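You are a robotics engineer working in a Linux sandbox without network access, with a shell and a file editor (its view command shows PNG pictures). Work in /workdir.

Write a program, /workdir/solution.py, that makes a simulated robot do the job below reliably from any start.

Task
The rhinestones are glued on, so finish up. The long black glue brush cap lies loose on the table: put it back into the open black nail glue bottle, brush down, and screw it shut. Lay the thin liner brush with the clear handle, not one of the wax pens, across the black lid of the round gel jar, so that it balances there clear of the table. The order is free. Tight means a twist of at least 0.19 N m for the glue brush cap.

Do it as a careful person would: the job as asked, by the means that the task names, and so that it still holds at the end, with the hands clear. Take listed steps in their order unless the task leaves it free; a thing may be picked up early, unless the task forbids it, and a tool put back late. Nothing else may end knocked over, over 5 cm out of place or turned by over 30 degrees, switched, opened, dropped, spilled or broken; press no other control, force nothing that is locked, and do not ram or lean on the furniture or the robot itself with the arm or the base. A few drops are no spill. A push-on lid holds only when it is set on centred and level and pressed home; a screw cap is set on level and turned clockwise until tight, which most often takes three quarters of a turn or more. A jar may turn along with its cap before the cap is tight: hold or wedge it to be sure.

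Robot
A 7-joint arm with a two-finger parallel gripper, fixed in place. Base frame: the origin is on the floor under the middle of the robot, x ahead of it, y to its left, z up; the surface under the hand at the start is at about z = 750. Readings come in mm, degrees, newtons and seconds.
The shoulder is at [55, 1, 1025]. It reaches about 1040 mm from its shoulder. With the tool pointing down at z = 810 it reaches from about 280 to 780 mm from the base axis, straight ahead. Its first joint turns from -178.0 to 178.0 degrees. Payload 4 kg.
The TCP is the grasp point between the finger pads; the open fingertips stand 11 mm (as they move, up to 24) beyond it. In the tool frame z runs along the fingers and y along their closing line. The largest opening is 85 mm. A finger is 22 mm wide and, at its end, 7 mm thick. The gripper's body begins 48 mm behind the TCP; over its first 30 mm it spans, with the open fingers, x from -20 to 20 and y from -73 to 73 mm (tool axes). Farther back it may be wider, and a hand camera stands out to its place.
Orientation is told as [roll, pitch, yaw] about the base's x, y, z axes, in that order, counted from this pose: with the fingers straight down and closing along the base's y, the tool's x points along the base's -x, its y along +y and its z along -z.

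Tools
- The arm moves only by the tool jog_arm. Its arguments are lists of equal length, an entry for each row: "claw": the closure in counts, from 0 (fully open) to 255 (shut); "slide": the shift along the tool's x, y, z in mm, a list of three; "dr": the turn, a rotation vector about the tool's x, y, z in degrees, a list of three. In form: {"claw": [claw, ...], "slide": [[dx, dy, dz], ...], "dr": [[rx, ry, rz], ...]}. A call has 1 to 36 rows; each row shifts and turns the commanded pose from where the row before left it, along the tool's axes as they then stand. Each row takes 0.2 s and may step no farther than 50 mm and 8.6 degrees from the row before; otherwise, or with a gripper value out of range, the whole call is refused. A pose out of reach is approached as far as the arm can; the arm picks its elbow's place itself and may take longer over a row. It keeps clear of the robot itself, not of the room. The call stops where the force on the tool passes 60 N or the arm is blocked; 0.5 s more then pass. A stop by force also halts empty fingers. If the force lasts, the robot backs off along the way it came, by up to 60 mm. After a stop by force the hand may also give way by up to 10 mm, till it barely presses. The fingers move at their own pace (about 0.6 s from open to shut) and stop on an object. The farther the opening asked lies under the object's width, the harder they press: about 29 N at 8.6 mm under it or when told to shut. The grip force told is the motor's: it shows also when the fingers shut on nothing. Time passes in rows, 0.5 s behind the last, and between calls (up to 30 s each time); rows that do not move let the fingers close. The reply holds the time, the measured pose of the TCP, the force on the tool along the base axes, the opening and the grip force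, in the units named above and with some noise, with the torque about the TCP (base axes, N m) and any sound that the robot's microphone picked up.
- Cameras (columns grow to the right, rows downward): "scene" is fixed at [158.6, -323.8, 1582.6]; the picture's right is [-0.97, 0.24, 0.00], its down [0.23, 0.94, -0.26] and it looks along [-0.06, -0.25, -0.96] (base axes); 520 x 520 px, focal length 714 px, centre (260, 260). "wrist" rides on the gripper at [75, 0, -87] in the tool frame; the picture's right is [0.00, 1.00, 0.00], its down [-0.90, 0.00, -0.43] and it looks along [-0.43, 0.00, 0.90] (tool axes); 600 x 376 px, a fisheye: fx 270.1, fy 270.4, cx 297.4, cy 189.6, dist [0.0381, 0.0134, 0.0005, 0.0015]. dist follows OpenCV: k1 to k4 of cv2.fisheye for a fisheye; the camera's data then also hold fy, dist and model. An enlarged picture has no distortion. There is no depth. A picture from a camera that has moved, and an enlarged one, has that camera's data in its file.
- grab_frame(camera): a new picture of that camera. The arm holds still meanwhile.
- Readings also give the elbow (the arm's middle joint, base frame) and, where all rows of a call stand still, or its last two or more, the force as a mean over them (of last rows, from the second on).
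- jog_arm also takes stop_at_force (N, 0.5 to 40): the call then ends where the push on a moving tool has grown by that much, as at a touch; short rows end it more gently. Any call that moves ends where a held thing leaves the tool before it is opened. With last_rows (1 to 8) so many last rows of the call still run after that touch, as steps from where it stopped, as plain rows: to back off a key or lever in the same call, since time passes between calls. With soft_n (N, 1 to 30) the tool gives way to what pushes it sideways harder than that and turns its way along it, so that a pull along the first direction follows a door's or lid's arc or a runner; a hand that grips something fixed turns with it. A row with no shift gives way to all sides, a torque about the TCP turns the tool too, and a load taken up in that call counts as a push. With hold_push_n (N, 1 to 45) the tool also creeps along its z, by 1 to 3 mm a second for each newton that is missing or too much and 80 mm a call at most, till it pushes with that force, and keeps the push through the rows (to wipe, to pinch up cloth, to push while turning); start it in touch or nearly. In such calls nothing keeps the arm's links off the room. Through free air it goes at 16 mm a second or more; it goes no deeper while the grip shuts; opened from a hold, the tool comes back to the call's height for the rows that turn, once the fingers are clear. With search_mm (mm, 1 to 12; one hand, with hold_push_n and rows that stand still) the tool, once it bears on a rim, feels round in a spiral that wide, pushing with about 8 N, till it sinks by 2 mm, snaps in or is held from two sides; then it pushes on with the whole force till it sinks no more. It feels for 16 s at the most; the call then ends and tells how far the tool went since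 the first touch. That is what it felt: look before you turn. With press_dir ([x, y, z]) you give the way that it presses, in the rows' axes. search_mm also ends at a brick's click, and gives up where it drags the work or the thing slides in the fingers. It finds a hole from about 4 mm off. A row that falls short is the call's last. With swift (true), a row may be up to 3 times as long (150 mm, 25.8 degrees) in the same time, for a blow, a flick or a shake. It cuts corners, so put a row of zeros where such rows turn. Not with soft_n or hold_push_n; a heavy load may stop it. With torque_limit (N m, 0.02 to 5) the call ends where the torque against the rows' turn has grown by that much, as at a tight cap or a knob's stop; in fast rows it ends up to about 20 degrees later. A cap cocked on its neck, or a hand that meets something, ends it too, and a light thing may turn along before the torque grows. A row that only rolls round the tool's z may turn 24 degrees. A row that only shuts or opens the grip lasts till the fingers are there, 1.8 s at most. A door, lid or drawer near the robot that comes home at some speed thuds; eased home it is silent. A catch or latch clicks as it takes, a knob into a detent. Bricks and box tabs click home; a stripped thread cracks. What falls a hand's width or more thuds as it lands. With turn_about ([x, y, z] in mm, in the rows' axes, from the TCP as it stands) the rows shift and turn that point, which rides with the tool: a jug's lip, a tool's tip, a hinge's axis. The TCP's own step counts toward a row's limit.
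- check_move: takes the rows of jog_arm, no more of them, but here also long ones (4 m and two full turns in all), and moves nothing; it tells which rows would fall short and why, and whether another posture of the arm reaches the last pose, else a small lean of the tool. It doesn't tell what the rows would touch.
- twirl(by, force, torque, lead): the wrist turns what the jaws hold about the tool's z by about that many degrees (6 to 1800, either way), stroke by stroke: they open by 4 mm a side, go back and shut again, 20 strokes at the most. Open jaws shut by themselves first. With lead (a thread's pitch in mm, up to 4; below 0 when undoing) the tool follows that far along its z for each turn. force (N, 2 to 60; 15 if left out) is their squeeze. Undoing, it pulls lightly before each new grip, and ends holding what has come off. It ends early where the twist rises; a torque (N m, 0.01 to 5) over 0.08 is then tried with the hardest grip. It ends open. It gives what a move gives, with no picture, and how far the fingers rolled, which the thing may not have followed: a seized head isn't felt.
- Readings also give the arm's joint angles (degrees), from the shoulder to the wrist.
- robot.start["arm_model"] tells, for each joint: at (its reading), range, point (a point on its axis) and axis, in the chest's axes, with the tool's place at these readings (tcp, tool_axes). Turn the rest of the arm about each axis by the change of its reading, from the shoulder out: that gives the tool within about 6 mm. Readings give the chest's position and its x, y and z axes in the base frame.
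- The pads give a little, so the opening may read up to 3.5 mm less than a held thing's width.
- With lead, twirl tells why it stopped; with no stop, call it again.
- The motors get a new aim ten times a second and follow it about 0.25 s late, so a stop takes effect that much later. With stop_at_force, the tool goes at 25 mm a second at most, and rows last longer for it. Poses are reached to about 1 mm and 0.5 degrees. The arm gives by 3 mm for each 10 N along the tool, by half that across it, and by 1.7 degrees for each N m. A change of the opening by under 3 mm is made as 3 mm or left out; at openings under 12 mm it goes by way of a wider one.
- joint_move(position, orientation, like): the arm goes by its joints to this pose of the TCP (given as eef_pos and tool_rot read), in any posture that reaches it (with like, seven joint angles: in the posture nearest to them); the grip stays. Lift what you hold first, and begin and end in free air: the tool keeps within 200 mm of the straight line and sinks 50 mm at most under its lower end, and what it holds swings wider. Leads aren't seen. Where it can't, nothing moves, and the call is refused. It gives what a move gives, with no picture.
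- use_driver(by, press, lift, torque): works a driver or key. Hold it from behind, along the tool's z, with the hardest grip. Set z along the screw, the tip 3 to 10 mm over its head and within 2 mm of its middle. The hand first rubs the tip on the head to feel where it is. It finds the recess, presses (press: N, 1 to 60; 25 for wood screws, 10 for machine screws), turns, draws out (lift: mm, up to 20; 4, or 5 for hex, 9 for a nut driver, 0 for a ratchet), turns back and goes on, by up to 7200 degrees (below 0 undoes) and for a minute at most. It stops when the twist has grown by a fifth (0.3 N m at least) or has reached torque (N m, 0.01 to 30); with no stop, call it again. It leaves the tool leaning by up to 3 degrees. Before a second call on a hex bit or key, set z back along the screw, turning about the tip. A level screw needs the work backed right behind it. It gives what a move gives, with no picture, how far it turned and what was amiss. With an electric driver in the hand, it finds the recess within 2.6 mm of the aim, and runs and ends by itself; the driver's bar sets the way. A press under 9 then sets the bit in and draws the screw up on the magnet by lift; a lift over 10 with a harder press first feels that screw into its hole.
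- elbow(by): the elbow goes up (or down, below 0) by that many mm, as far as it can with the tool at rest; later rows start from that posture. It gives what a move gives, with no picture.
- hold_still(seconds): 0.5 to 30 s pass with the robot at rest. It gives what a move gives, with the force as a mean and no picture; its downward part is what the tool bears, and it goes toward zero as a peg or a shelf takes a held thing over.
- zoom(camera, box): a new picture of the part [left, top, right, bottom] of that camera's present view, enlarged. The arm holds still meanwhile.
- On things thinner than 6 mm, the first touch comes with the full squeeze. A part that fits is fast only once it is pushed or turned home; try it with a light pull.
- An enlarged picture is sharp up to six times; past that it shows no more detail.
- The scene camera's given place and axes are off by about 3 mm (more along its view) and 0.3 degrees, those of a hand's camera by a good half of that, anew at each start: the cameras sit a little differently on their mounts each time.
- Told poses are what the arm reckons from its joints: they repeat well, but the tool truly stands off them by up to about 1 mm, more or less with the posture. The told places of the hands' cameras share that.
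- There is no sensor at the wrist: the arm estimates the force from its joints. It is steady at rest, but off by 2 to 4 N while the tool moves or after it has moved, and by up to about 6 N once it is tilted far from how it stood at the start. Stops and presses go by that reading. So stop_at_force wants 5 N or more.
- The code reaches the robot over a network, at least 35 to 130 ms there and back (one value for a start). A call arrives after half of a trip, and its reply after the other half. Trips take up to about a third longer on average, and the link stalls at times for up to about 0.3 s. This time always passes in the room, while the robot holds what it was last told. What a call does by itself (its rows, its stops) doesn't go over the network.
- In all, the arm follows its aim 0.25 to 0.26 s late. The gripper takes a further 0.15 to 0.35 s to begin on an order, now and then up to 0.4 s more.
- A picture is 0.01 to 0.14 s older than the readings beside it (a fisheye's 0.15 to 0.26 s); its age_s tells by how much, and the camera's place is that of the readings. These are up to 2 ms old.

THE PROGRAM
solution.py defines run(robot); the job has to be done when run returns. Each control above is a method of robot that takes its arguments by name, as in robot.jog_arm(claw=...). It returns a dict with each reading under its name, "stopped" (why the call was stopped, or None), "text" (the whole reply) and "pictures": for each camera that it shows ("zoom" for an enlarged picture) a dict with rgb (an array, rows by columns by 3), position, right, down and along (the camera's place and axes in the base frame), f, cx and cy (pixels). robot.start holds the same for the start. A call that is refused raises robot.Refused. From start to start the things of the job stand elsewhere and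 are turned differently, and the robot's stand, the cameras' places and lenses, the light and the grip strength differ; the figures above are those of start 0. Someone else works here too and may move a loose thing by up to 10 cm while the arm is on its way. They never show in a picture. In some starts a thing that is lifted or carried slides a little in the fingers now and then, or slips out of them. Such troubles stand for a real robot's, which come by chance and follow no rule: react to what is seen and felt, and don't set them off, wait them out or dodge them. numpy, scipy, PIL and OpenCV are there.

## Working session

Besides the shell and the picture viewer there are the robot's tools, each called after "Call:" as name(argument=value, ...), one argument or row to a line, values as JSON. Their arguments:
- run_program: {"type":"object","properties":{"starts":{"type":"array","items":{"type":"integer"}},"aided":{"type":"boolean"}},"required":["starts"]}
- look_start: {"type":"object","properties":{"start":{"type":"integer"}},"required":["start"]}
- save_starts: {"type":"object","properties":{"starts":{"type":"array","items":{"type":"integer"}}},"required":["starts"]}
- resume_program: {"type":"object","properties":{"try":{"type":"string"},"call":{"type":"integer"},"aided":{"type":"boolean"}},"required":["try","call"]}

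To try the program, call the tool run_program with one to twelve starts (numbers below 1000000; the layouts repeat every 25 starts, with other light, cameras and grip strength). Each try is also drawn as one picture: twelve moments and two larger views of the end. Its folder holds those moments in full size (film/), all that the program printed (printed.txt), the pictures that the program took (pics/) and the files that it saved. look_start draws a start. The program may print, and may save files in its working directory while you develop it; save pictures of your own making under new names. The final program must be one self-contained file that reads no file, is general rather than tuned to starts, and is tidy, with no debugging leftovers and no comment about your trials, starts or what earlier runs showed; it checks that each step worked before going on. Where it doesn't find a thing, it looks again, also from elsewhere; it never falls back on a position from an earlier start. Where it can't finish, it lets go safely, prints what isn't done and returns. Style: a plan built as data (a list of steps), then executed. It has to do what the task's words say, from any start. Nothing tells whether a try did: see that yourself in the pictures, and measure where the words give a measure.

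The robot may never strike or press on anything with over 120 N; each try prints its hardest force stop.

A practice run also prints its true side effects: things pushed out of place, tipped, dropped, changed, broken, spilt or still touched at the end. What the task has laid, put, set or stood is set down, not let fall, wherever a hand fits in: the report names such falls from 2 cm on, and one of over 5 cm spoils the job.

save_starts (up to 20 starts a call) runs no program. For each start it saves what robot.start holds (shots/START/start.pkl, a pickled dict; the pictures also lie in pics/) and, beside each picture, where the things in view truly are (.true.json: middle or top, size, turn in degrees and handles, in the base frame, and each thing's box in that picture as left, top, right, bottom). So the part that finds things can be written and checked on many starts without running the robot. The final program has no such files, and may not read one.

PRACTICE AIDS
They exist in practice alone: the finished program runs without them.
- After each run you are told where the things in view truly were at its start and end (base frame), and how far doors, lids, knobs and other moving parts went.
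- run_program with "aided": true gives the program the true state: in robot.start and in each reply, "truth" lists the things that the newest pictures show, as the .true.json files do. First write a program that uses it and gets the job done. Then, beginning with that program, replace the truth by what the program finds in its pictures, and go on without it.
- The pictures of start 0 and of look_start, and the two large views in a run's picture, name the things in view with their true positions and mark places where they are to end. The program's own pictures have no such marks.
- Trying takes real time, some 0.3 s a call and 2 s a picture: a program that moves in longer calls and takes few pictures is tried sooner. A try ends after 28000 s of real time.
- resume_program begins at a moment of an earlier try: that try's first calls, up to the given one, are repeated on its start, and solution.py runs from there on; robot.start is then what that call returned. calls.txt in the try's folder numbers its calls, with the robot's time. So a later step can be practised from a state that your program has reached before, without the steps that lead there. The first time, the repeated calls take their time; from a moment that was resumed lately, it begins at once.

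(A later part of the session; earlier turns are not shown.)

```bash
cd /workdir/dev; cat src/c_fit.py src/d_room.py src/e_arm.py
```

```text
def outline(cam, base, axis, profile, behind=None):
    """Pixels along a shape's outline, their outward normals and their points in space."""
    mask = silhouette(cam, cam["rgb"].shape, base, axis, profile)
    contours = cv2.findContours(mask, cv2.RETR_EXTERNAL, cv2.CHAIN_APPROX_NONE)[0]
    pixels = np.vstack([np.zeros((0, 2), int)] + [c[::3, 0] for c in contours])
    pixels = pixels[inside(cam, pixels - 4) & inside(cam, pixels + 4)]
    if behind:
        cover = cv2.dilate(silhouette(cam, mask.shape, base, axis, behind), disc(4))
        pixels = pixels[cover[pixels[:, 1], pixels[:, 0]] == 0]
    slopes = np.gradient(cv2.GaussianBlur(mask.astype(np.float32), (0, 0), 2.5))
    normals = -np.stack([s[pixels[:, 1], pixels[:, 0]] for s in slopes[::-1]], -1)
    normals /= np.linalg.norm(normals, axis=1, keepdims=True) + 1e-9
    heights = np.linspace(profile[0][0], profile[-1][0], 40)
    centres = base + heights[:, None] * axis - cam["position"]
    ray = rays(cam, pixels)
    depth = (centres @ axis) / (ray @ axis)[:, None]
    miss = (np.linalg.norm(depth[..., None] * ray[:, None] - centres, axis=-1)
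            - np.interp(heights, *zip(*profile)))
    depth = depth[np.arange(len(ray)), miss.argmin(1)]
    return pixels.astype(float), normals, cam["position"] + depth[:, None] * ray


def fit_outline(cams, parts, base, axis, shifts, tilts=(), reach=(3, 2, 1, 0.6, 0.4, 0.4)):
    """Move a shape until its outline lies on the edges in the pictures.

    parts lists (profile, +1 if darker than its surroundings else -1, profile that may hide it).
    The shape may shift along shifts and tilt about tilts. Also returns the share of the
    outline that found an edge.
    """
    lights = [cv2.GaussianBlur(np.sqrt(cam["rgb"].mean(-1, dtype=np.float32)), (0, 0), 1.2)
              for cam in cams]
    share = 0.0
    for width in reach:
        rows, gaps, weights = [], [], []
        for cam, light in zip(cams, lights):
            scale = cam["f"] / np.linalg.norm(base - cam["position"])
            steps = np.arange(-np.ceil(width * scale) - 1, np.ceil(width * scale) + 1.1, 0.25)
            for profile, sign, behind in parts:
                pixels, normals, points = outline(cam, base, axis, profile, behind)
                if not len(pixels):
                    continue
                lines = sample(light, pixels[:, None] + steps[:, None] * normals[:, None])
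                rise = sign * (lines[:, 8:] - lines[:, :-8]) / 2
                gaps.append(steps[4:-4][rise.argmax(1)] / scale)
                weights.append(np.clip(rise.max(1) / 0.3 - 0.3, 0, 1))
                moves = list(shifts) + [np.cross(t, points - base) / 50 for t in tilts]
                rows.append(np.stack([((project(cam, points + m) - pixels) * normals).sum(1)
                                      for m in moves], -1) / scale)
        if not rows:
            break
        rows, gaps, weights = np.vstack(rows), np.concatenate(gaps), np.concatenate(weights)
        move = np.zeros(rows.shape[1])
        for tolerance in width * np.geomspace(1, 0.25, 8):
            w = weights / (1 + ((gaps - rows @ move) / tolerance) ** 2) ** 2
            move = np.linalg.solve(rows.T * w @ rows + 0.02 * np.eye(len(move)), rows.T * w @ gaps)
        share = np.mean((np.abs(gaps - rows @ move) < 0.25) & (weights > 0.3))
        base = base + move[:len(shifts)] @ np.array(shifts)
        for amount, tilt in zip(move[len(shifts):], tilts):
            axis = turn(tilt * np.degrees(amount / 50)) @ axis
    return base, axis, share


# ---------------------------------------------------------------- room to move

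def hand_boxes(opening):
    """Fingers, links, body, camera and wrist in the tool's axes: x range, half width, z range."""
    pad = opening / 2
    return np.array([(-11, 11, pad + 14, -15, 24), (-14, 14, pad + 24, -22, -15),
                     (-14, 14, pad + 34, -34, -22), (-14, 14, 58, -50, -34), (-14, 14, 67, -78, -50),
                     (-20, 20, 30, -85, -38), (-38, 38, 43, -135, -85), (-55, 0, 20, -124, -83),
                     (0, 98, 16, -118, -83), (-47, 78, 47, -175, -135), (-47, 47, 47, -360, -175)])


def bare_wood(cam):
    """The mask of the bench's bare top: the yellowest wide surface, without its darker mirror images."""
    light, _, yellow = channels(cv2.GaussianBlur(cam["rgb"], (0, 0), 0.7))
    wood = yellow > np.percentile(yellow[light > np.log(70)], 85) - 0.22
    wood &= light > np.median(light[wood]) - 0.9
    wood &= light > cv2.morphologyEx(light, cv2.MORPH_CLOSE, disc(10)) - 0.45
    return cv2.erode(wood.astype(np.float32), np.ones((2, 2)))


class Room:
    """What stands on the bench: all space through which no picture shows bare wood."""

    CELL = 3.0
    ARM_REST = 51       # the height taken for very wide things, whose outline does not tell it

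    def __init__(self, cams, centre, half=480):
        steps = np.arange(-half, half, self.CELL)
        cells = np.stack(np.meshgrid(steps, steps, [0], indexing="ij"), -1)[:, :, 0]
        cells += at_height(centre, TABLE)
        woods = [bare_wood(cam) for cam in cams]
        heights = np.arange(3, 84, 6)
        block = np.ones((*cells.shape[:2], len(heights)), bool)
        for layer, height in enumerate(heights):
            for cam, wood in zip(cams, woods):
                pixels = project(cam, cells + height * UP)
                block[inside(cam, pixels) & (sample(wood, pixels) > 0.5), layer:] = False
        bare = ndimage.binary_opening(~block[..., 0], iterations=4)
        self.edge = cv2.convexHull(cells[bare][:, :2].astype(np.float32))
        bench = np.zeros(bare.shape, np.uint8)
        cv2.fillConvexPoly(bench, cv2.convexHull(np.int32(np.argwhere(bare)[:, ::-1])), 1)
        block &= ndimage.binary_erosion(bench, iterations=2)[..., None]
        block = ndimage.binary_opening(block, np.ones((2, 2, 1)))
        labels = ndimage.label(ndimage.binary_opening(block[..., 0], disc(10)))[0]
        wide = (labels > 0) & (np.bincount(labels.ravel())[labels] * self.CELL ** 2 > 35000)
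        block[..., heights > self.ARM_REST] &= ~ndimage.binary_dilation(wide, disc(6))[..., None]
        i, j, k = np.nonzero(block & ~ndimage.binary_erosion(block))
        self.points = cells[i, j] + heights[k, None] * UP

    def remove(self, base, axis, profile, margin=7):
        """Forget what stands within a thing's footprint."""
        along = np.clip((self.points - base) @ axis, profile[0][0], profile[-1][0])
        off = self.points - base - along[:, None] * axis
        radius = np.interp(along, *zip(*profile)) if axis[2] == 0 else profile[1][1]
        self.points = self.points[np.hypot(off[:, 0], off[:, 1]) > radius + margin]

    def add(self, base, axis, profile):
        """Put in the surface of a thing whose place is known."""
        along = np.arange(profile[0][0], profile[-1][0] + 1, 2.5)
        rings = [base + s * axis + np.interp(s, *zip(*profile)) * circle(axis, 24) for s in along]
        self.points = np.vstack([self.points, *rings])

    def clearance(self, p, R, opening):
        """The distance from the hand in this pose to the nearest thing on the bench."""
        local = (self.points - p) @ R
        x, y, z = local[(np.abs(local - [25, 0, -168]) < [100, 95, 220]).all(1)].T[..., None]
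        left, right, side, back, front = hand_boxes(opening).T
        gaps = np.maximum([np.maximum(left - x, x - right), np.abs(y) - side,
                           np.maximum(back - z, z - front)], 0)
        return np.linalg.norm(gaps, axis=0).min(initial=25)

    def distance(self, spots, above=TABLE):
        """The level distance from some spots to the nearest thing that reaches above a height."""
        tall = self.points[(self.points[:, 2] > above)
                           & (np.abs(self.points - spots.mean(0))[:, :2].max(1) < 160)]
        return np.linalg.norm(tall[:, None, :2] - spots[:, :2], axis=-1).min(initial=80)

    def inland(self, point):
        """How far a point is from the bench's edge; below zero beyond it."""
        return cv2.pointPolygonTest(self.edge, (float(point[0]), float(point[1])), True)


# ---------------------------------------------------------------- the arm

class Joints:
    """The arm's geometry, and its postures with the elbow up."""

    def __init__(self, start):
        model, chest = start["arm_model"], np.array(start["chest axes"])
        self.at, self.limits = np.array(model["at"]), np.array(model["range"])
        self.pivots = np.array(model["point"]) @ chest + start["chest position"]
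        self.axes = np.array([unit(axis) for axis in np.array(model["axis"]) @ chest])
        self.tcp = np.array(model["tcp"]) @ chest + start["chest position"]
        self.tool = (np.array(model["tool_axes"]) @ chest).T
        tcp, self.straight, pivots, axes = self.chain(np.zeros(7))
        self.shoulder = at_height(pivots[0], pivots[1][2])
        self.upper, self.fore, self.hand = np.diff([*pivots[1::2, 2], tcp[2]])
        self.signs = np.sign(axes.sum(1))

    def chain(self, q):
        """The tool's pose, and each joint's pivot and axis, at these angles."""
        R, shift, pivots, axes = np.eye(3), np.zeros(3), [], []
        for pivot, axis, Q in zip(self.pivots, self.axes, turn(self.axes * (q - self.at)[:, None])):
            pivots.append(R @ pivot + shift)
            axes.append(R @ axis)
            shift, R = shift + R @ (pivot - Q @ pivot), R @ Q
        return R @ self.tcp + shift, R @ self.tool, np.array(pivots), np.array(axes)

    def posture(self, p, R):
        """The joint angles for a pose, or None if it is out of reach."""
        wrist = p - self.hand * R[:, 2] - self.shoulder
        span = np.linalg.norm(wrist)
        if not self.upper - self.fore + 1 < span < self.upper + self.fore - 9:
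            return None
        elbow = np.arccos((span ** 2 - self.upper ** 2 - self.fore ** 2) / (2 * self.upper * self.fore))
        lift = np.arccos(wrist[2] / span) - np.arcsin(self.fore * np.sin(elbow) / span)
        forearm = turn(bearing(wrist) * UP) @ turn([0, np.degrees(lift + elbow), 0])
        N = forearm.T @ R @ self.straight.T
        first, bend, last = np.degrees([np.arctan2(N[1, 2], N[0, 2]), np.arccos(np.clip(N[2, 2], -1, 1)),
                                        np.arctan2(N[2, 1], -N[2, 0])])
        options = [wrap(self.signs * [bearing(wrist), np.degrees(lift), 0, np.degrees(elbow), *angles])
                   for angles in ((first, bend, last), (first + 180, -bend, last + 180))]
        q = min(options, key=lambda q: abs(q[4]) + 0.3 * abs(q[6]))
        return q if self.leeway(q) > 4 and abs(q[6]) < 152 else None

    def nudge(self, q, aim):
        """These angles with shoulder and elbow turned so that the TCP comes closer to a point."""
        tcp, _, pivots, axes = self.chain(q)
        rates = np.radians(np.cross(axes, tcp - pivots)) * np.array([1, 1, 0, 1, 0, 0, 0])[:, None]
        q = q + np.linalg.solve(rates @ rates.T + np.eye(7), rates @ (aim - tcp))
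        return np.clip(q, self.limits[:, 0] + [5, 5, 0, 16, 0, 0, 0], self.limits[:, 1] - 4)

    def leeway(self, q):
        """How far the nearest joint is from its limit."""
        return np.minimum(q - self.limits[:, 0], self.limits[:, 1] - q).min()

    def outward(self, point):
        return bearing(point - self.shoulder)

    def lean(self, point, angle):
        """The rotation that tips hanging fingers away from the robot, which extends the reach."""
        return turn(angle * np.cross(level(self.outward(point)), UP))


class Arm:
    """The robot's controls in terms of poses (p, R) in the base frame."""

    STILL = (np.zeros(3), np.zeros(3))
    DOWNWARD = np.diag([-1.0, 1.0, -1.0])
    GIVE = 0.68         # mm that the aim has to lie deeper for each newton of push

    def __init__(self, robot):
        self.robot, self.joints = robot, Joints(robot.start)
        self.note(robot.start)
        self.opening = self.gap
        self.load = []      # the ends of the thing in the hand, in the tool's axes
        self.lens = robot.start["pictures"]["wrist"]
        self.eye = (self.lens["position"] - self.p) @ self.R
        self.view = {key: self.lens[key] @ self.R for key in ("right", "down", "along")}

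    def note(self, reply):
        self.p, self.q = np.array(reply["eef_pos"], float), np.array(reply["joint angles"], float)
        self.R = Rotation.from_euler("xyz", reply["tool_rot"], degrees=True).as_matrix() @ self.DOWNWARD
        self.gap, self.push = reply["finger_gap"], reply["contact_force"][2]

    def heed(self, reply):
        """Take in the reply to a move; tells whether the move was cut short."""
        self.note(reply)
        if self.load and self.gap < LINER_RADIUS:
            self.load = []
            raise Setback("it slipped out of the fingers")
        return bool(reply["stopped"])

    def jog(self, rows, **limits):
        """Run rows of (shift, turn) in the tool's axes; tells whether they were cut short."""
        claw = int(np.clip(round(255 - 3 * self.opening), 0, 255))
        for first in range(0, len(rows), 36):
            shifts, turns = np.array(rows[first:first + 36]).transpose(1, 0, 2).tolist()
            if self.heed(self.robot.jog_arm(claw=[claw] * len(shifts), slide=shifts, dr=turns, **limits)):
                return True
        return False

    def follow(self, poses, **limits):
        before = [(self.p, self.R)] + poses
        rows = [((p - p0) @ R0, turn_between(R0, R)) for (p0, R0), (p, R) in zip(before, poses)]
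        return self.jog(rows + [self.STILL], **limits)

    def line(self, p, R=None, step=25, **limits):
        """Move straight; tells whether something stopped the move."""
        spin = turn_between(self.R, self.R if R is None else R)
        count = int(max(np.linalg.norm(p - self.p) / step, np.linalg.norm(spin) / 6)) + 1
        return self.follow([(self.p + (p - self.p) * t, self.R @ turn(spin * t))
                            for t in np.arange(1, count + 1) / count], **limits)

    def go(self, p, R=None, **limits):
        """Move straight through free air, to the nearest place on the arm's 1 mm raster."""
        stopped = self.line(p, R, **limits)
        if not stopped and np.abs(p - self.p)[:2].max() > 0.6:
            stopped = self.line(self.p + np.round(p - self.p), **limits)
        if stopped:
            raise Setback("the hand met something")
        if np.linalg.norm(p - self.p) > 4:
            raise Setback("the arm did not get there")

    def lowest(self, p, R):
        """The height of the lowest point of the hand and its load."""
        corners = [(x, y, z) for left, right, side, back, front in hand_boxes(self.opening)
                   for x in (left, right) for y in (-side, side) for z in (back, front)]
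        return p[2] + (np.array(corners + self.load) @ R[2]).min()

    def path(self, p, R):
        """Poses and angles along a straight way on which the joints turn evenly and nothing sinks."""
        goal = self.joints.posture(p, R)
        if goal is None:
            raise Setback("out of reach")
        floor = min(self.lowest(self.p, self.R), self.lowest(p, R))
        count = int(np.max(np.abs(goal - self.q) / [35, 22, 22, 22, 22, 22, 200])) + 1
        marks = []
        for t in np.arange(1, count) / count:
            q, aim = self.q + t * (goal - self.q), self.p + t * (p - self.p)
            for _ in range(12):
                at, axes = self.joints.chain(q)[:2]
                q = self.joints.nudge(q, at_height(aim, max(aim[2], at[2] + floor + 5 - self.lowest(at, axes))))
            marks.append((*self.joints.chain(q)[:2], q))
        return marks + [(p, R, goal)]

    def travel(self, p, R):
        """Move between two poses that are clear above the bench's things."""
        for at, axes, q in self.path(p, R):
            angles = Rotation.from_matrix(axes @ self.DOWNWARD).as_euler("xyz", degrees=True)
            if self.heed(self.robot.joint_move(position=at.tolist(), orientation=angles.tolist(),
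                                               like=q.tolist())):
                raise Setback("the hand met something")
        self.jog([self.STILL])

    def above(self, p, R, z):
        """The pose at height z over another, leaning outward as little as the reach demands."""
        for angle in range(0, 45, 3):
            pose = at_height(p, z), self.joints.lean(p, angle) @ R
            if self.joints.posture(*pose) is not None:
                return pose
        return None

    def roll(self, angle, step=10, **limits):
        """Turn about the fingers' axis, clockwise as seen from the wrist."""
        count = int(np.ceil(abs(angle) / step))
        return self.jog([(np.zeros(3), UP * angle / count)] * count + [self.STILL], **limits)

    def grip(self, opening):
        if opening:
            self.load = []
        self.opening = opening
        self.jog([self.STILL])

    def touch(self, z):
        """Sink to a height at the most; tells whether the hand or its load touched down."""
        return self.line(at_height(self.p, z), step=2, stop_at_force=6)

    def held(self, share):
        """The point at this share of the way between the ends of the thing in the hand."""
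        return self.p + self.R @ (self.load[0] + share * (self.load[1] - self.load[0]))

    def press(self, axis, R, push, depth=40):
        """Bring the push's reading to a value, on a vertical axis and aiming this deep at the most."""
        for _ in range(14):
            sink = min(depth, self.GIVE * np.clip(push - self.push, -20, 8))
            depth -= sink
            if self.line(at_height(axis, self.p[2] - sink), R, step=4):
                raise Setback("the push grew too hard")
            if abs(push - self.push) < 1.5 or depth < 0.5:
                return

    def picture(self, point=None, size=None):
        """A wrist picture: the whole view, or enlarged to what lies within size of a point."""
        position = self.p + self.R @ self.eye
        if point is None:
            reply = self.robot.grab_frame(camera="wrist")
            return dict(reply["pictures"]["wrist"], position=position, tool=self.R)
        cam = dict(self.lens, position=position, **{k: self.R @ v for k, v in self.view.items()})
        limits = np.array(cam["rgb"].shape[1::-1])
        half = int(min(cam["f"] * size / np.linalg.norm(point - position), limits[1] / 2))
        u, v = np.clip(project(cam, point), half, limits - half).astype(int).tolist()
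        reply = self.robot.zoom(camera="wrist", box=[u - half, v - half, u + half, v + half])
        return dict(reply["pictures"]["zoom"], position=position)

    def look(self, point, angle, size, place):
        """A close picture with the camera toward a bearing and the point at a place in the tool's axes."""
        for lean in range(0, 45, 3):
            R = self.joints.lean(point, lean) @ upright(angle)
            p = at_height(point - R @ place, point[2] + place[2])
            if self.joints.posture(p, R) is not None:
                self.travel(p, R)
                return self.picture(point, size)
        raise Setback("out of reach")
```

```bash
cd /workdir/dev; cat src/f_find.py src/g_handle.py src/i_liner.py src/j_plan.py
```

```text
# ---------------------------------------------------------------- finding the things

HOVER = TABLE + 148     # the hand travels at this height or above

# For a close look: how much to show around the thing, and its place in the tool's axes.
CLOSE_LOOKS = {"bottle": (50, (0, 0, 125)), "cap": (85, (30, 0, 145)), "sticker": (35, (0, 0, 55)),
               "jar": (55, (50, 0, 120)), "liner": (110, (30, 0, 160)), "laid liner": (110, (30, 0, 140))}


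class Job:
    """The arm, and what is known about the bench."""

    def __init__(self, robot):
        self.robot, self.arm = robot, Arm(robot)
        self.joints = self.arm.joints
        self.setbacks = 0   # each one changes the places from which the hand looks
        self.centre = self.room = None
        self.views = []
        self.seen = {}
        self.rest = None    # the pose in which the thing in the hand was taken

    def scene(self):
        return self.robot.grab_frame(camera="scene")["pictures"]["scene"]


def work_centre(job):
    """A point amid the things: in front of the jar, else where the scene camera looks."""
    cam, shoulder = job.scene(), job.joints.shoulder
    aim = cam["position"] + cam["along"] * (LID - cam["position"][2]) / cam["along"][2]
    jar = sightings(cam, "jar", aim, 400, 1.5)[0]
    toward = jar.at if jar.score > 0.4 else aim
    return shoulder + np.clip(apart(toward, shoulder) - 60, 500, 620) * level(job.joints.outward(toward))


def survey(job):
    """Take wide pictures from three places and map what stands where."""
    if job.centre is None:
        job.centre = work_centre(job)
    radius, outward = apart(job.centre, job.joints.shoulder), job.joints.outward(job.centre)
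    job.arm.grip(85)
    job.views = []
    for swing, back in ((-22, 20), (22, 20), (0, 50)):
        angle = outward + swing + (4, 8, -4)[job.setbacks % 3]
        spot = job.joints.shoulder + (radius - back) * level(angle)
        job.arm.travel(at_height(spot, TABLE + 290), upright(angle))
        job.views.insert(0, job.arm.picture())
    job.room = Room(job.views, job.centre)


def candidates(job, name):
    """Likely places of a thing, from one overview after another."""
    tried = []
    for cam in job.views + [None]:
        cam = cam or job.scene()
        found = sightings(cam, name, at_height(job.centre, KINDS[name].height), 330, 1.5, count=5)
        found = [sightings(cam, name, s.at, 6, 1.0, [bearing(s.heading)])[0] for s in found]
        for rough in sorted(found, key=lambda s: -s.score)[:2]:
            if (rough.score > 0.33 and job.room.inland(rough.at) > -15
                    and all(apart(rough.at, other) > 20 for other in tried)):
                tried.append(rough.at)
                yield rough


def camera_side(job, thing):
    """The bearing along a lying thing that the wrist takes most easily."""
    outward = level(job.joints.outward(thing.at))
    return bearing(thing.heading if thing.heading @ outward > 0 else -thing.heading)


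def inspect(job, name, rough):
    """Look at a likely place from close by, and once more if the thing is off the middle."""
    size, place = CLOSE_LOOKS[name]
    for _ in range(2):
        lying = KINDS[name].heading_step < 360
        angle = camera_side(job, rough) if lying else job.joints.outward(rough.at)
        cam = job.arm.look(rough.at, angle + (0, 40, -40)[job.setbacks % 3], size, place)
        seen = recognise(cam, name, rough.at, 32)
        if not seen or apart(seen.at, rough.at) < 12:
            break
        rough = seen
    return seen


def find(job, name):
    for rough in candidates(job, name):
        seen = inspect(job, name, rough)
        if seen:
            job.seen[name] = seen
            return
    raise Setback(f"no {name} in sight")


def gauge_bottle(job):
    """Two looks from opposite sides fix the bottle's place and the camera's place on the hand."""
    arm, bottle = job.arm, job.seen["bottle"]
    rows, spots = [], []
    for side in (90, -90):
        cam = arm.look(bottle.at, job.joints.outward(bottle.at) + side, *CLOSE_LOOKS["bottle"])
        seen = recognise(cam, "bottle", bottle.at, 12)
        if not seen:
            raise Setback("the bottle is no longer there")
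        base = fit_outline([cam], [(BOTTLE, 1, None)], at_height(seen.at, TABLE), UP, np.eye(3))[0]
        rows.append(np.hstack([np.eye(3)[:, :2], -arm.R]))
        spots.append(base - TABLE * UP)
    x, y, *error = np.linalg.lstsq(np.vstack(rows), np.concatenate(spots), rcond=None)[0]
    if np.linalg.norm(error) > 7:
        raise Setback("the two looks at the bottle disagree")
    arm.eye = arm.eye + error
    if np.linalg.norm(error) > 1.5:
        job.views = [dict(cam, position=cam["position"] + cam["tool"] @ error) for cam in job.views]
        job.room = Room(job.views, job.centre)
    job.seen["bottle"] = bottle._replace(at=np.array([x, y, bottle.at[2]]))
    job.room.remove(np.array([x, y, TABLE]), UP, BOTTLE)
    job.room.add(np.array([x, y, TABLE]), UP, BOTTLE)
    DBG(job, 'bottle', x, y, error)  #D


# ---------------------------------------------------------------- picking up and laying down

def cheapest(options):
    """The best of some (cost, choice) pairs; the choice is None if all cost infinitely much."""
    cost, choice = min(options, key=lambda option: option[0], default=(np.inf, None))
    return cost, choice if cost < np.inf else None


def choose(options, complaint):
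    choice = cheapest(options)[1]
    if choice is None:
        raise Setback(complaint)
    return choice


def cost_of_descent(job, p, R, opening):
    """How cramped the way down to a pose is; infinite if the arm cannot take it."""
    poses = [(p + height * UP, R) for height in (0, 15, 30)]
    if any(job.joints.posture(*pose) is None for pose in poses) or not job.arm.above(p, R, HOVER):
        return np.inf
    gap = min(job.room.clearance(*pose, opening) for pose in poses + [(p + 55 * UP, R)])
    return max(0, 14 - gap) if gap > 3.5 else np.inf


def fingertip_drop(R, opening):
    """How far the lowest corner of the fingertips is below the TCP."""
    return np.abs(R[2]) @ [11, opening / 2 + 5, 24.1]


def low_grip(point, R, opening):
    """The TCP's place for closing on a point with the fingertips just clear of the table."""
    return point + R[:, 2] * (TABLE + 1 + fingertip_drop(R, opening) - point[2]) / R[2, 2]


def grips_from_above(job, thing, places, opening):
    """Costs of taking a lying thing at these places along it, of which the first is preferred."""
    for along in places:
        for side in (thing.heading, -thing.heading):
            for lean in (0, 6, 12, 20):
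                R = tool_frame(job.joints.lean(thing.at, lean) @ -UP, side)
                p = low_grip(thing.at + along * thing.heading, R, opening)
                cost = cost_of_descent(job, p, R, opening) + abs(along - places[0]) / 4 + lean / 3
                yield cost - side @ level(job.joints.outward(p)), (along, R)


def come_down(job, p, R):
    """Travel to above a pose and sink until it is 30 mm below."""
    job.arm.travel(*job.arm.above(p, R, HOVER))
    job.arm.go(p + 30 * UP, R, stop_at_force=12)


def rise(job):
    """Lift the hand straight up, and lean it on the way where the reach demands that."""
    arm, p, R = job.arm, job.arm.p, job.arm.R
    if p[2] < HOVER - 3:
        arm.line(at_height(p, min(HOVER, p[2] + 30)), step=8)
        arm.line(*(arm.above(p, R, HOVER) or (at_height(p, HOVER), R)), step=15)


def pick_up(job, name, along, R, opening, width, ends):
    """Take a lying thing at a point along it, after a last look from just above, and lift it."""
    arm, thing = job.arm, job.seen[name]
    arm.grip(opening)
    come_down(job, low_grip(thing.at + along * thing.heading, R, opening), R)
    seen = recognise(arm.picture(thing.at, CLOSE_LOOKS[name][0]), name, thing.at, 10, thing.heading, ease=0.1)
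    if not seen or apart(seen.at, thing.at) > 5:
        raise Setback(f"the {name} is no longer where it was")
    R = turn(UP * wrap(bearing(seen.heading) - bearing(thing.heading))) @ R
    p = low_grip(seen.at + along * seen.heading, R, opening)
    arm.go(p + 7 * UP, R, stop_at_force=8)
    if not arm.touch(p[2] - 11) or arm.p[2] > p[2] + 2.5:
        raise Setback("the fingers did not come down on the table")
    DBG(job, 'touch', arm.p[2] - fingertip_drop(arm.R, opening), seen.at - thing.at)  #D
    arm.line(arm.p + 1.2 * UP)
    arm.grip(0)
    DBG(job, 'grip', arm.gap)  #D
    if abs(arm.gap - width) > 0.15 * width:
        raise Setback(f"the fingers did not close on the {name}")
    arm.load = [(seen.at + end * seen.heading - arm.p) @ arm.R * [1, 0, 1] for end in ends]
    job.rest = arm.p, arm.R
    rise(job)


def set_down(job, p):
    """Sink to about this place until the load rests, and open the fingers gently."""
    arm = job.arm
    arm.go(p + 6 * UP, stop_at_force=8)
    if not arm.touch(p[2] - 11):
        raise Setback("nothing is there to set it on")
    DBG(job, 'set down', arm.p - p)  #D
    arm.line(arm.p + 0.6 * UP)
    width = arm.gap
    arm.grip(width + 5)
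    arm.grip(width + 13)
    rise(job)


# ---------------------------------------------------------------- the liner brush

LINER_OPENING = 24
LINER_ENDS = (-77, 77)
BALANCE = 0.47          # where the liner balances, as a share of its length from the blunt end


def take_liner(job):
    liner, jar, top = job.seen["liner"], job.seen["jar"], job.seen.get("sticker")
    job.room.remove(liner.at, liner.heading, LINER)
    for thing, profile in ((jar, JAR), (top, CAPPED)):
        if thing:
            job.room.remove(at_height(thing.at, TABLE), UP, profile)
            job.room.add(at_height(thing.at, TABLE), UP, profile)
    grips = list(grips_from_above(job, liner, (-5, 7, -17, 19, -29, -41), LINER_OPENING))
    along, R = choose(grips, "no room to take the liner")
    DBG(job, 'liner grip', along, np.degrees(np.arccos(-R[2, 2])), cheapest(grips)[0])  #D
    pick_up(job, "liner", along, R, LINER_OPENING, 2 * LINER_RADIUS, LINER_ENDS)


def layings(job):
    """Costs of the poses that lay the liner across the lid, as level as it lay on the table."""
    jar, (end, tip) = job.seen["jar"].at, job.arm.load
    for swing in range(-180, 180, 15):
        R = turn(swing * UP) @ job.rest[1]
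        p = jar + LINER_RADIUS * UP - R @ (end + BALANCE * (tip - end))
        free = job.room.distance(p + np.linspace(R @ end, R @ tip, 30), LID - 10)
        if free > 8:
            yield cost_of_descent(job, p, R, LINER_OPENING) + max(0, 35 - free) / 2 + abs(swing) / 90, (p, R)


def balance_point(liner):
    return liner.at + (LINER_ENDS[0] + BALANCE * (LINER_ENDS[1] - LINER_ENDS[0])) * liner.heading


def lay_liner(job):
    """Hold the liner over the jar, see where both are, and set it down on the lid's middle."""
    arm, jar = job.arm, job.seen["jar"]
    job.room.remove(at_height(jar.at, TABLE), UP, JAR)
    p, R = choose(layings(job), "no room over the jar")
    DBG(job, 'laying', cheapest(layings(job))[0])  #D
    come_down(job, p, R)
    cam = arm.picture(jar.at, 120)
    jar = job.seen["jar"] = recognise(cam, "jar", jar.at, 8, ease=0.1)
    if not jar:
        raise Setback("the jar is no longer there")
    liner = Sighting(arm.held(0.5), unit(arm.held(1) - arm.held(0)), 1)
    seen = recognise(cam, "laid liner", liner.at, 20, liner.heading)
    DBG(job, 'in hand', seen and (seen.at - liner.at) @ arm.R, arm.gap)  #D
    SAVE(cam, [])  #D
    if seen:
        liner = liner._replace(at=liner.at + (seen.at - liner.at) @ liner.heading * liner.heading)
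    job.seen["laid liner"] = liner._replace(at=jar.at + LINER_RADIUS * UP)
    set_down(job, at_height(arm.p + jar.at - balance_point(liner), p[2]))


def check_liner(job):
    """See that the liner has stayed with its balance point well within the lid."""
    job.arm.grip(85)
    liner = inspect(job, "laid liner", job.seen["laid liner"])
    DBG(job, 'check', liner and balance_point(liner) - job.seen["jar"].at)  #D
    if not liner or apart(balance_point(liner), job.seen["jar"].at) > LID_RING:
        raise Setback("the liner did not stay on the lid")


# ---------------------------------------------------------------- the plan

CAP_GOAL = "the cap screwed tight on the glue bottle"
LINER_GOAL = "the liner brush laid across the jar's lid"
ATTEMPTS = 8

# After a setback the work goes on from the step named in retry.
Step = namedtuple("Step", "goal name action retry")
PLAN = [
    Step(CAP_GOAL, "survey", survey, "survey"),
    Step(CAP_GOAL, "find the bottle", partial(find, name="bottle"), "find the cap's top"),
    Step(CAP_GOAL, "gauge the bottle", gauge_bottle, "survey"),
    Step(CAP_GOAL, "find the cap", partial(find, name="cap"), "find the cap's top"),
    Step(CAP_GOAL, "make room", make_room, "survey"),
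    Step(CAP_GOAL, "take the cap", take_cap, "survey"),
    Step(CAP_GOAL, "aim the cap", aim_cap, "survey"),
    Step(CAP_GOAL, "set the cap on", set_cap_on, "survey"),
    Step(CAP_GOAL, "find the cap's top", find_top, "survey"),
    Step(CAP_GOAL, "screw the cap down", screw_down, "find the cap's top"),
    Step(CAP_GOAL, "tighten the cap", tighten, "find the cap's top"),
    Step(LINER_GOAL, "survey again", survey, "survey again"),
    Step(LINER_GOAL, "find the jar", partial(find, name="jar"), "survey again"),
    Step(LINER_GOAL, "find the liner", partial(find, name="liner"), "survey again"),
    Step(LINER_GOAL, "take the liner", take_liner, "survey again"),
    Step(LINER_GOAL, "lay the liner", lay_liner, "survey again"),
    Step(LINER_GOAL, "check the liner", check_liner, "survey again"),
]


def put_back(job):
    """Lay what is in the hand where it was taken."""
    job.arm.jog([job.arm.STILL])
    if job.arm.load:
        if apart(job.arm.p, job.rest[0]) > 5 or job.arm.p[2] > job.rest[0][2] + 30:
            job.arm.line(job.arm.p + max(0, HOVER - 24 - job.arm.lowest(job.arm.p, job.arm.R)) * UP, step=8)
            come_down(job, *job.rest)
        set_down(job, job.rest[0])


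def withdraw(job):
    """Take the push off, open the fingers a little and lift the hand clear."""
    arm = job.arm
    if arm.push > 7:
        arm.press(arm.p, arm.R, 2)
    if not arm.load:
        arm.grip(max(arm.opening, arm.gap + 13 if arm.gap > 4 and not arm.opening else 0))
    rise(job)


def recover(job):
    for action in (put_back, withdraw):
        try:
            action(job)
        except (Setback, job.robot.Refused) as trouble:
            print(f"while letting go: {trouble}")


def run(robot):
    job = Job(robot)
    names = [step.name for step in PLAN]
    setbacks, undone, index = Counter(), [], 0
    while index < len(PLAN):
        step = PLAN[index]
        index += 1
        if step.goal in undone:
            continue
        try:
            DBG(job, '--', step.name)  #D
            step.action(job)
        except (Setback, robot.Refused) as trouble:
            print(f"{step.name}: {trouble}")
            recover(job)
            job.setbacks += 1
            setbacks[step.goal] += 1
            if setbacks[step.goal] < ATTEMPTS:
                index = names.index(step.retry)
            else:
                undone.append(step.goal)
    print("Not done: " + "; ".join(undone) if undone else "Done.")
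```

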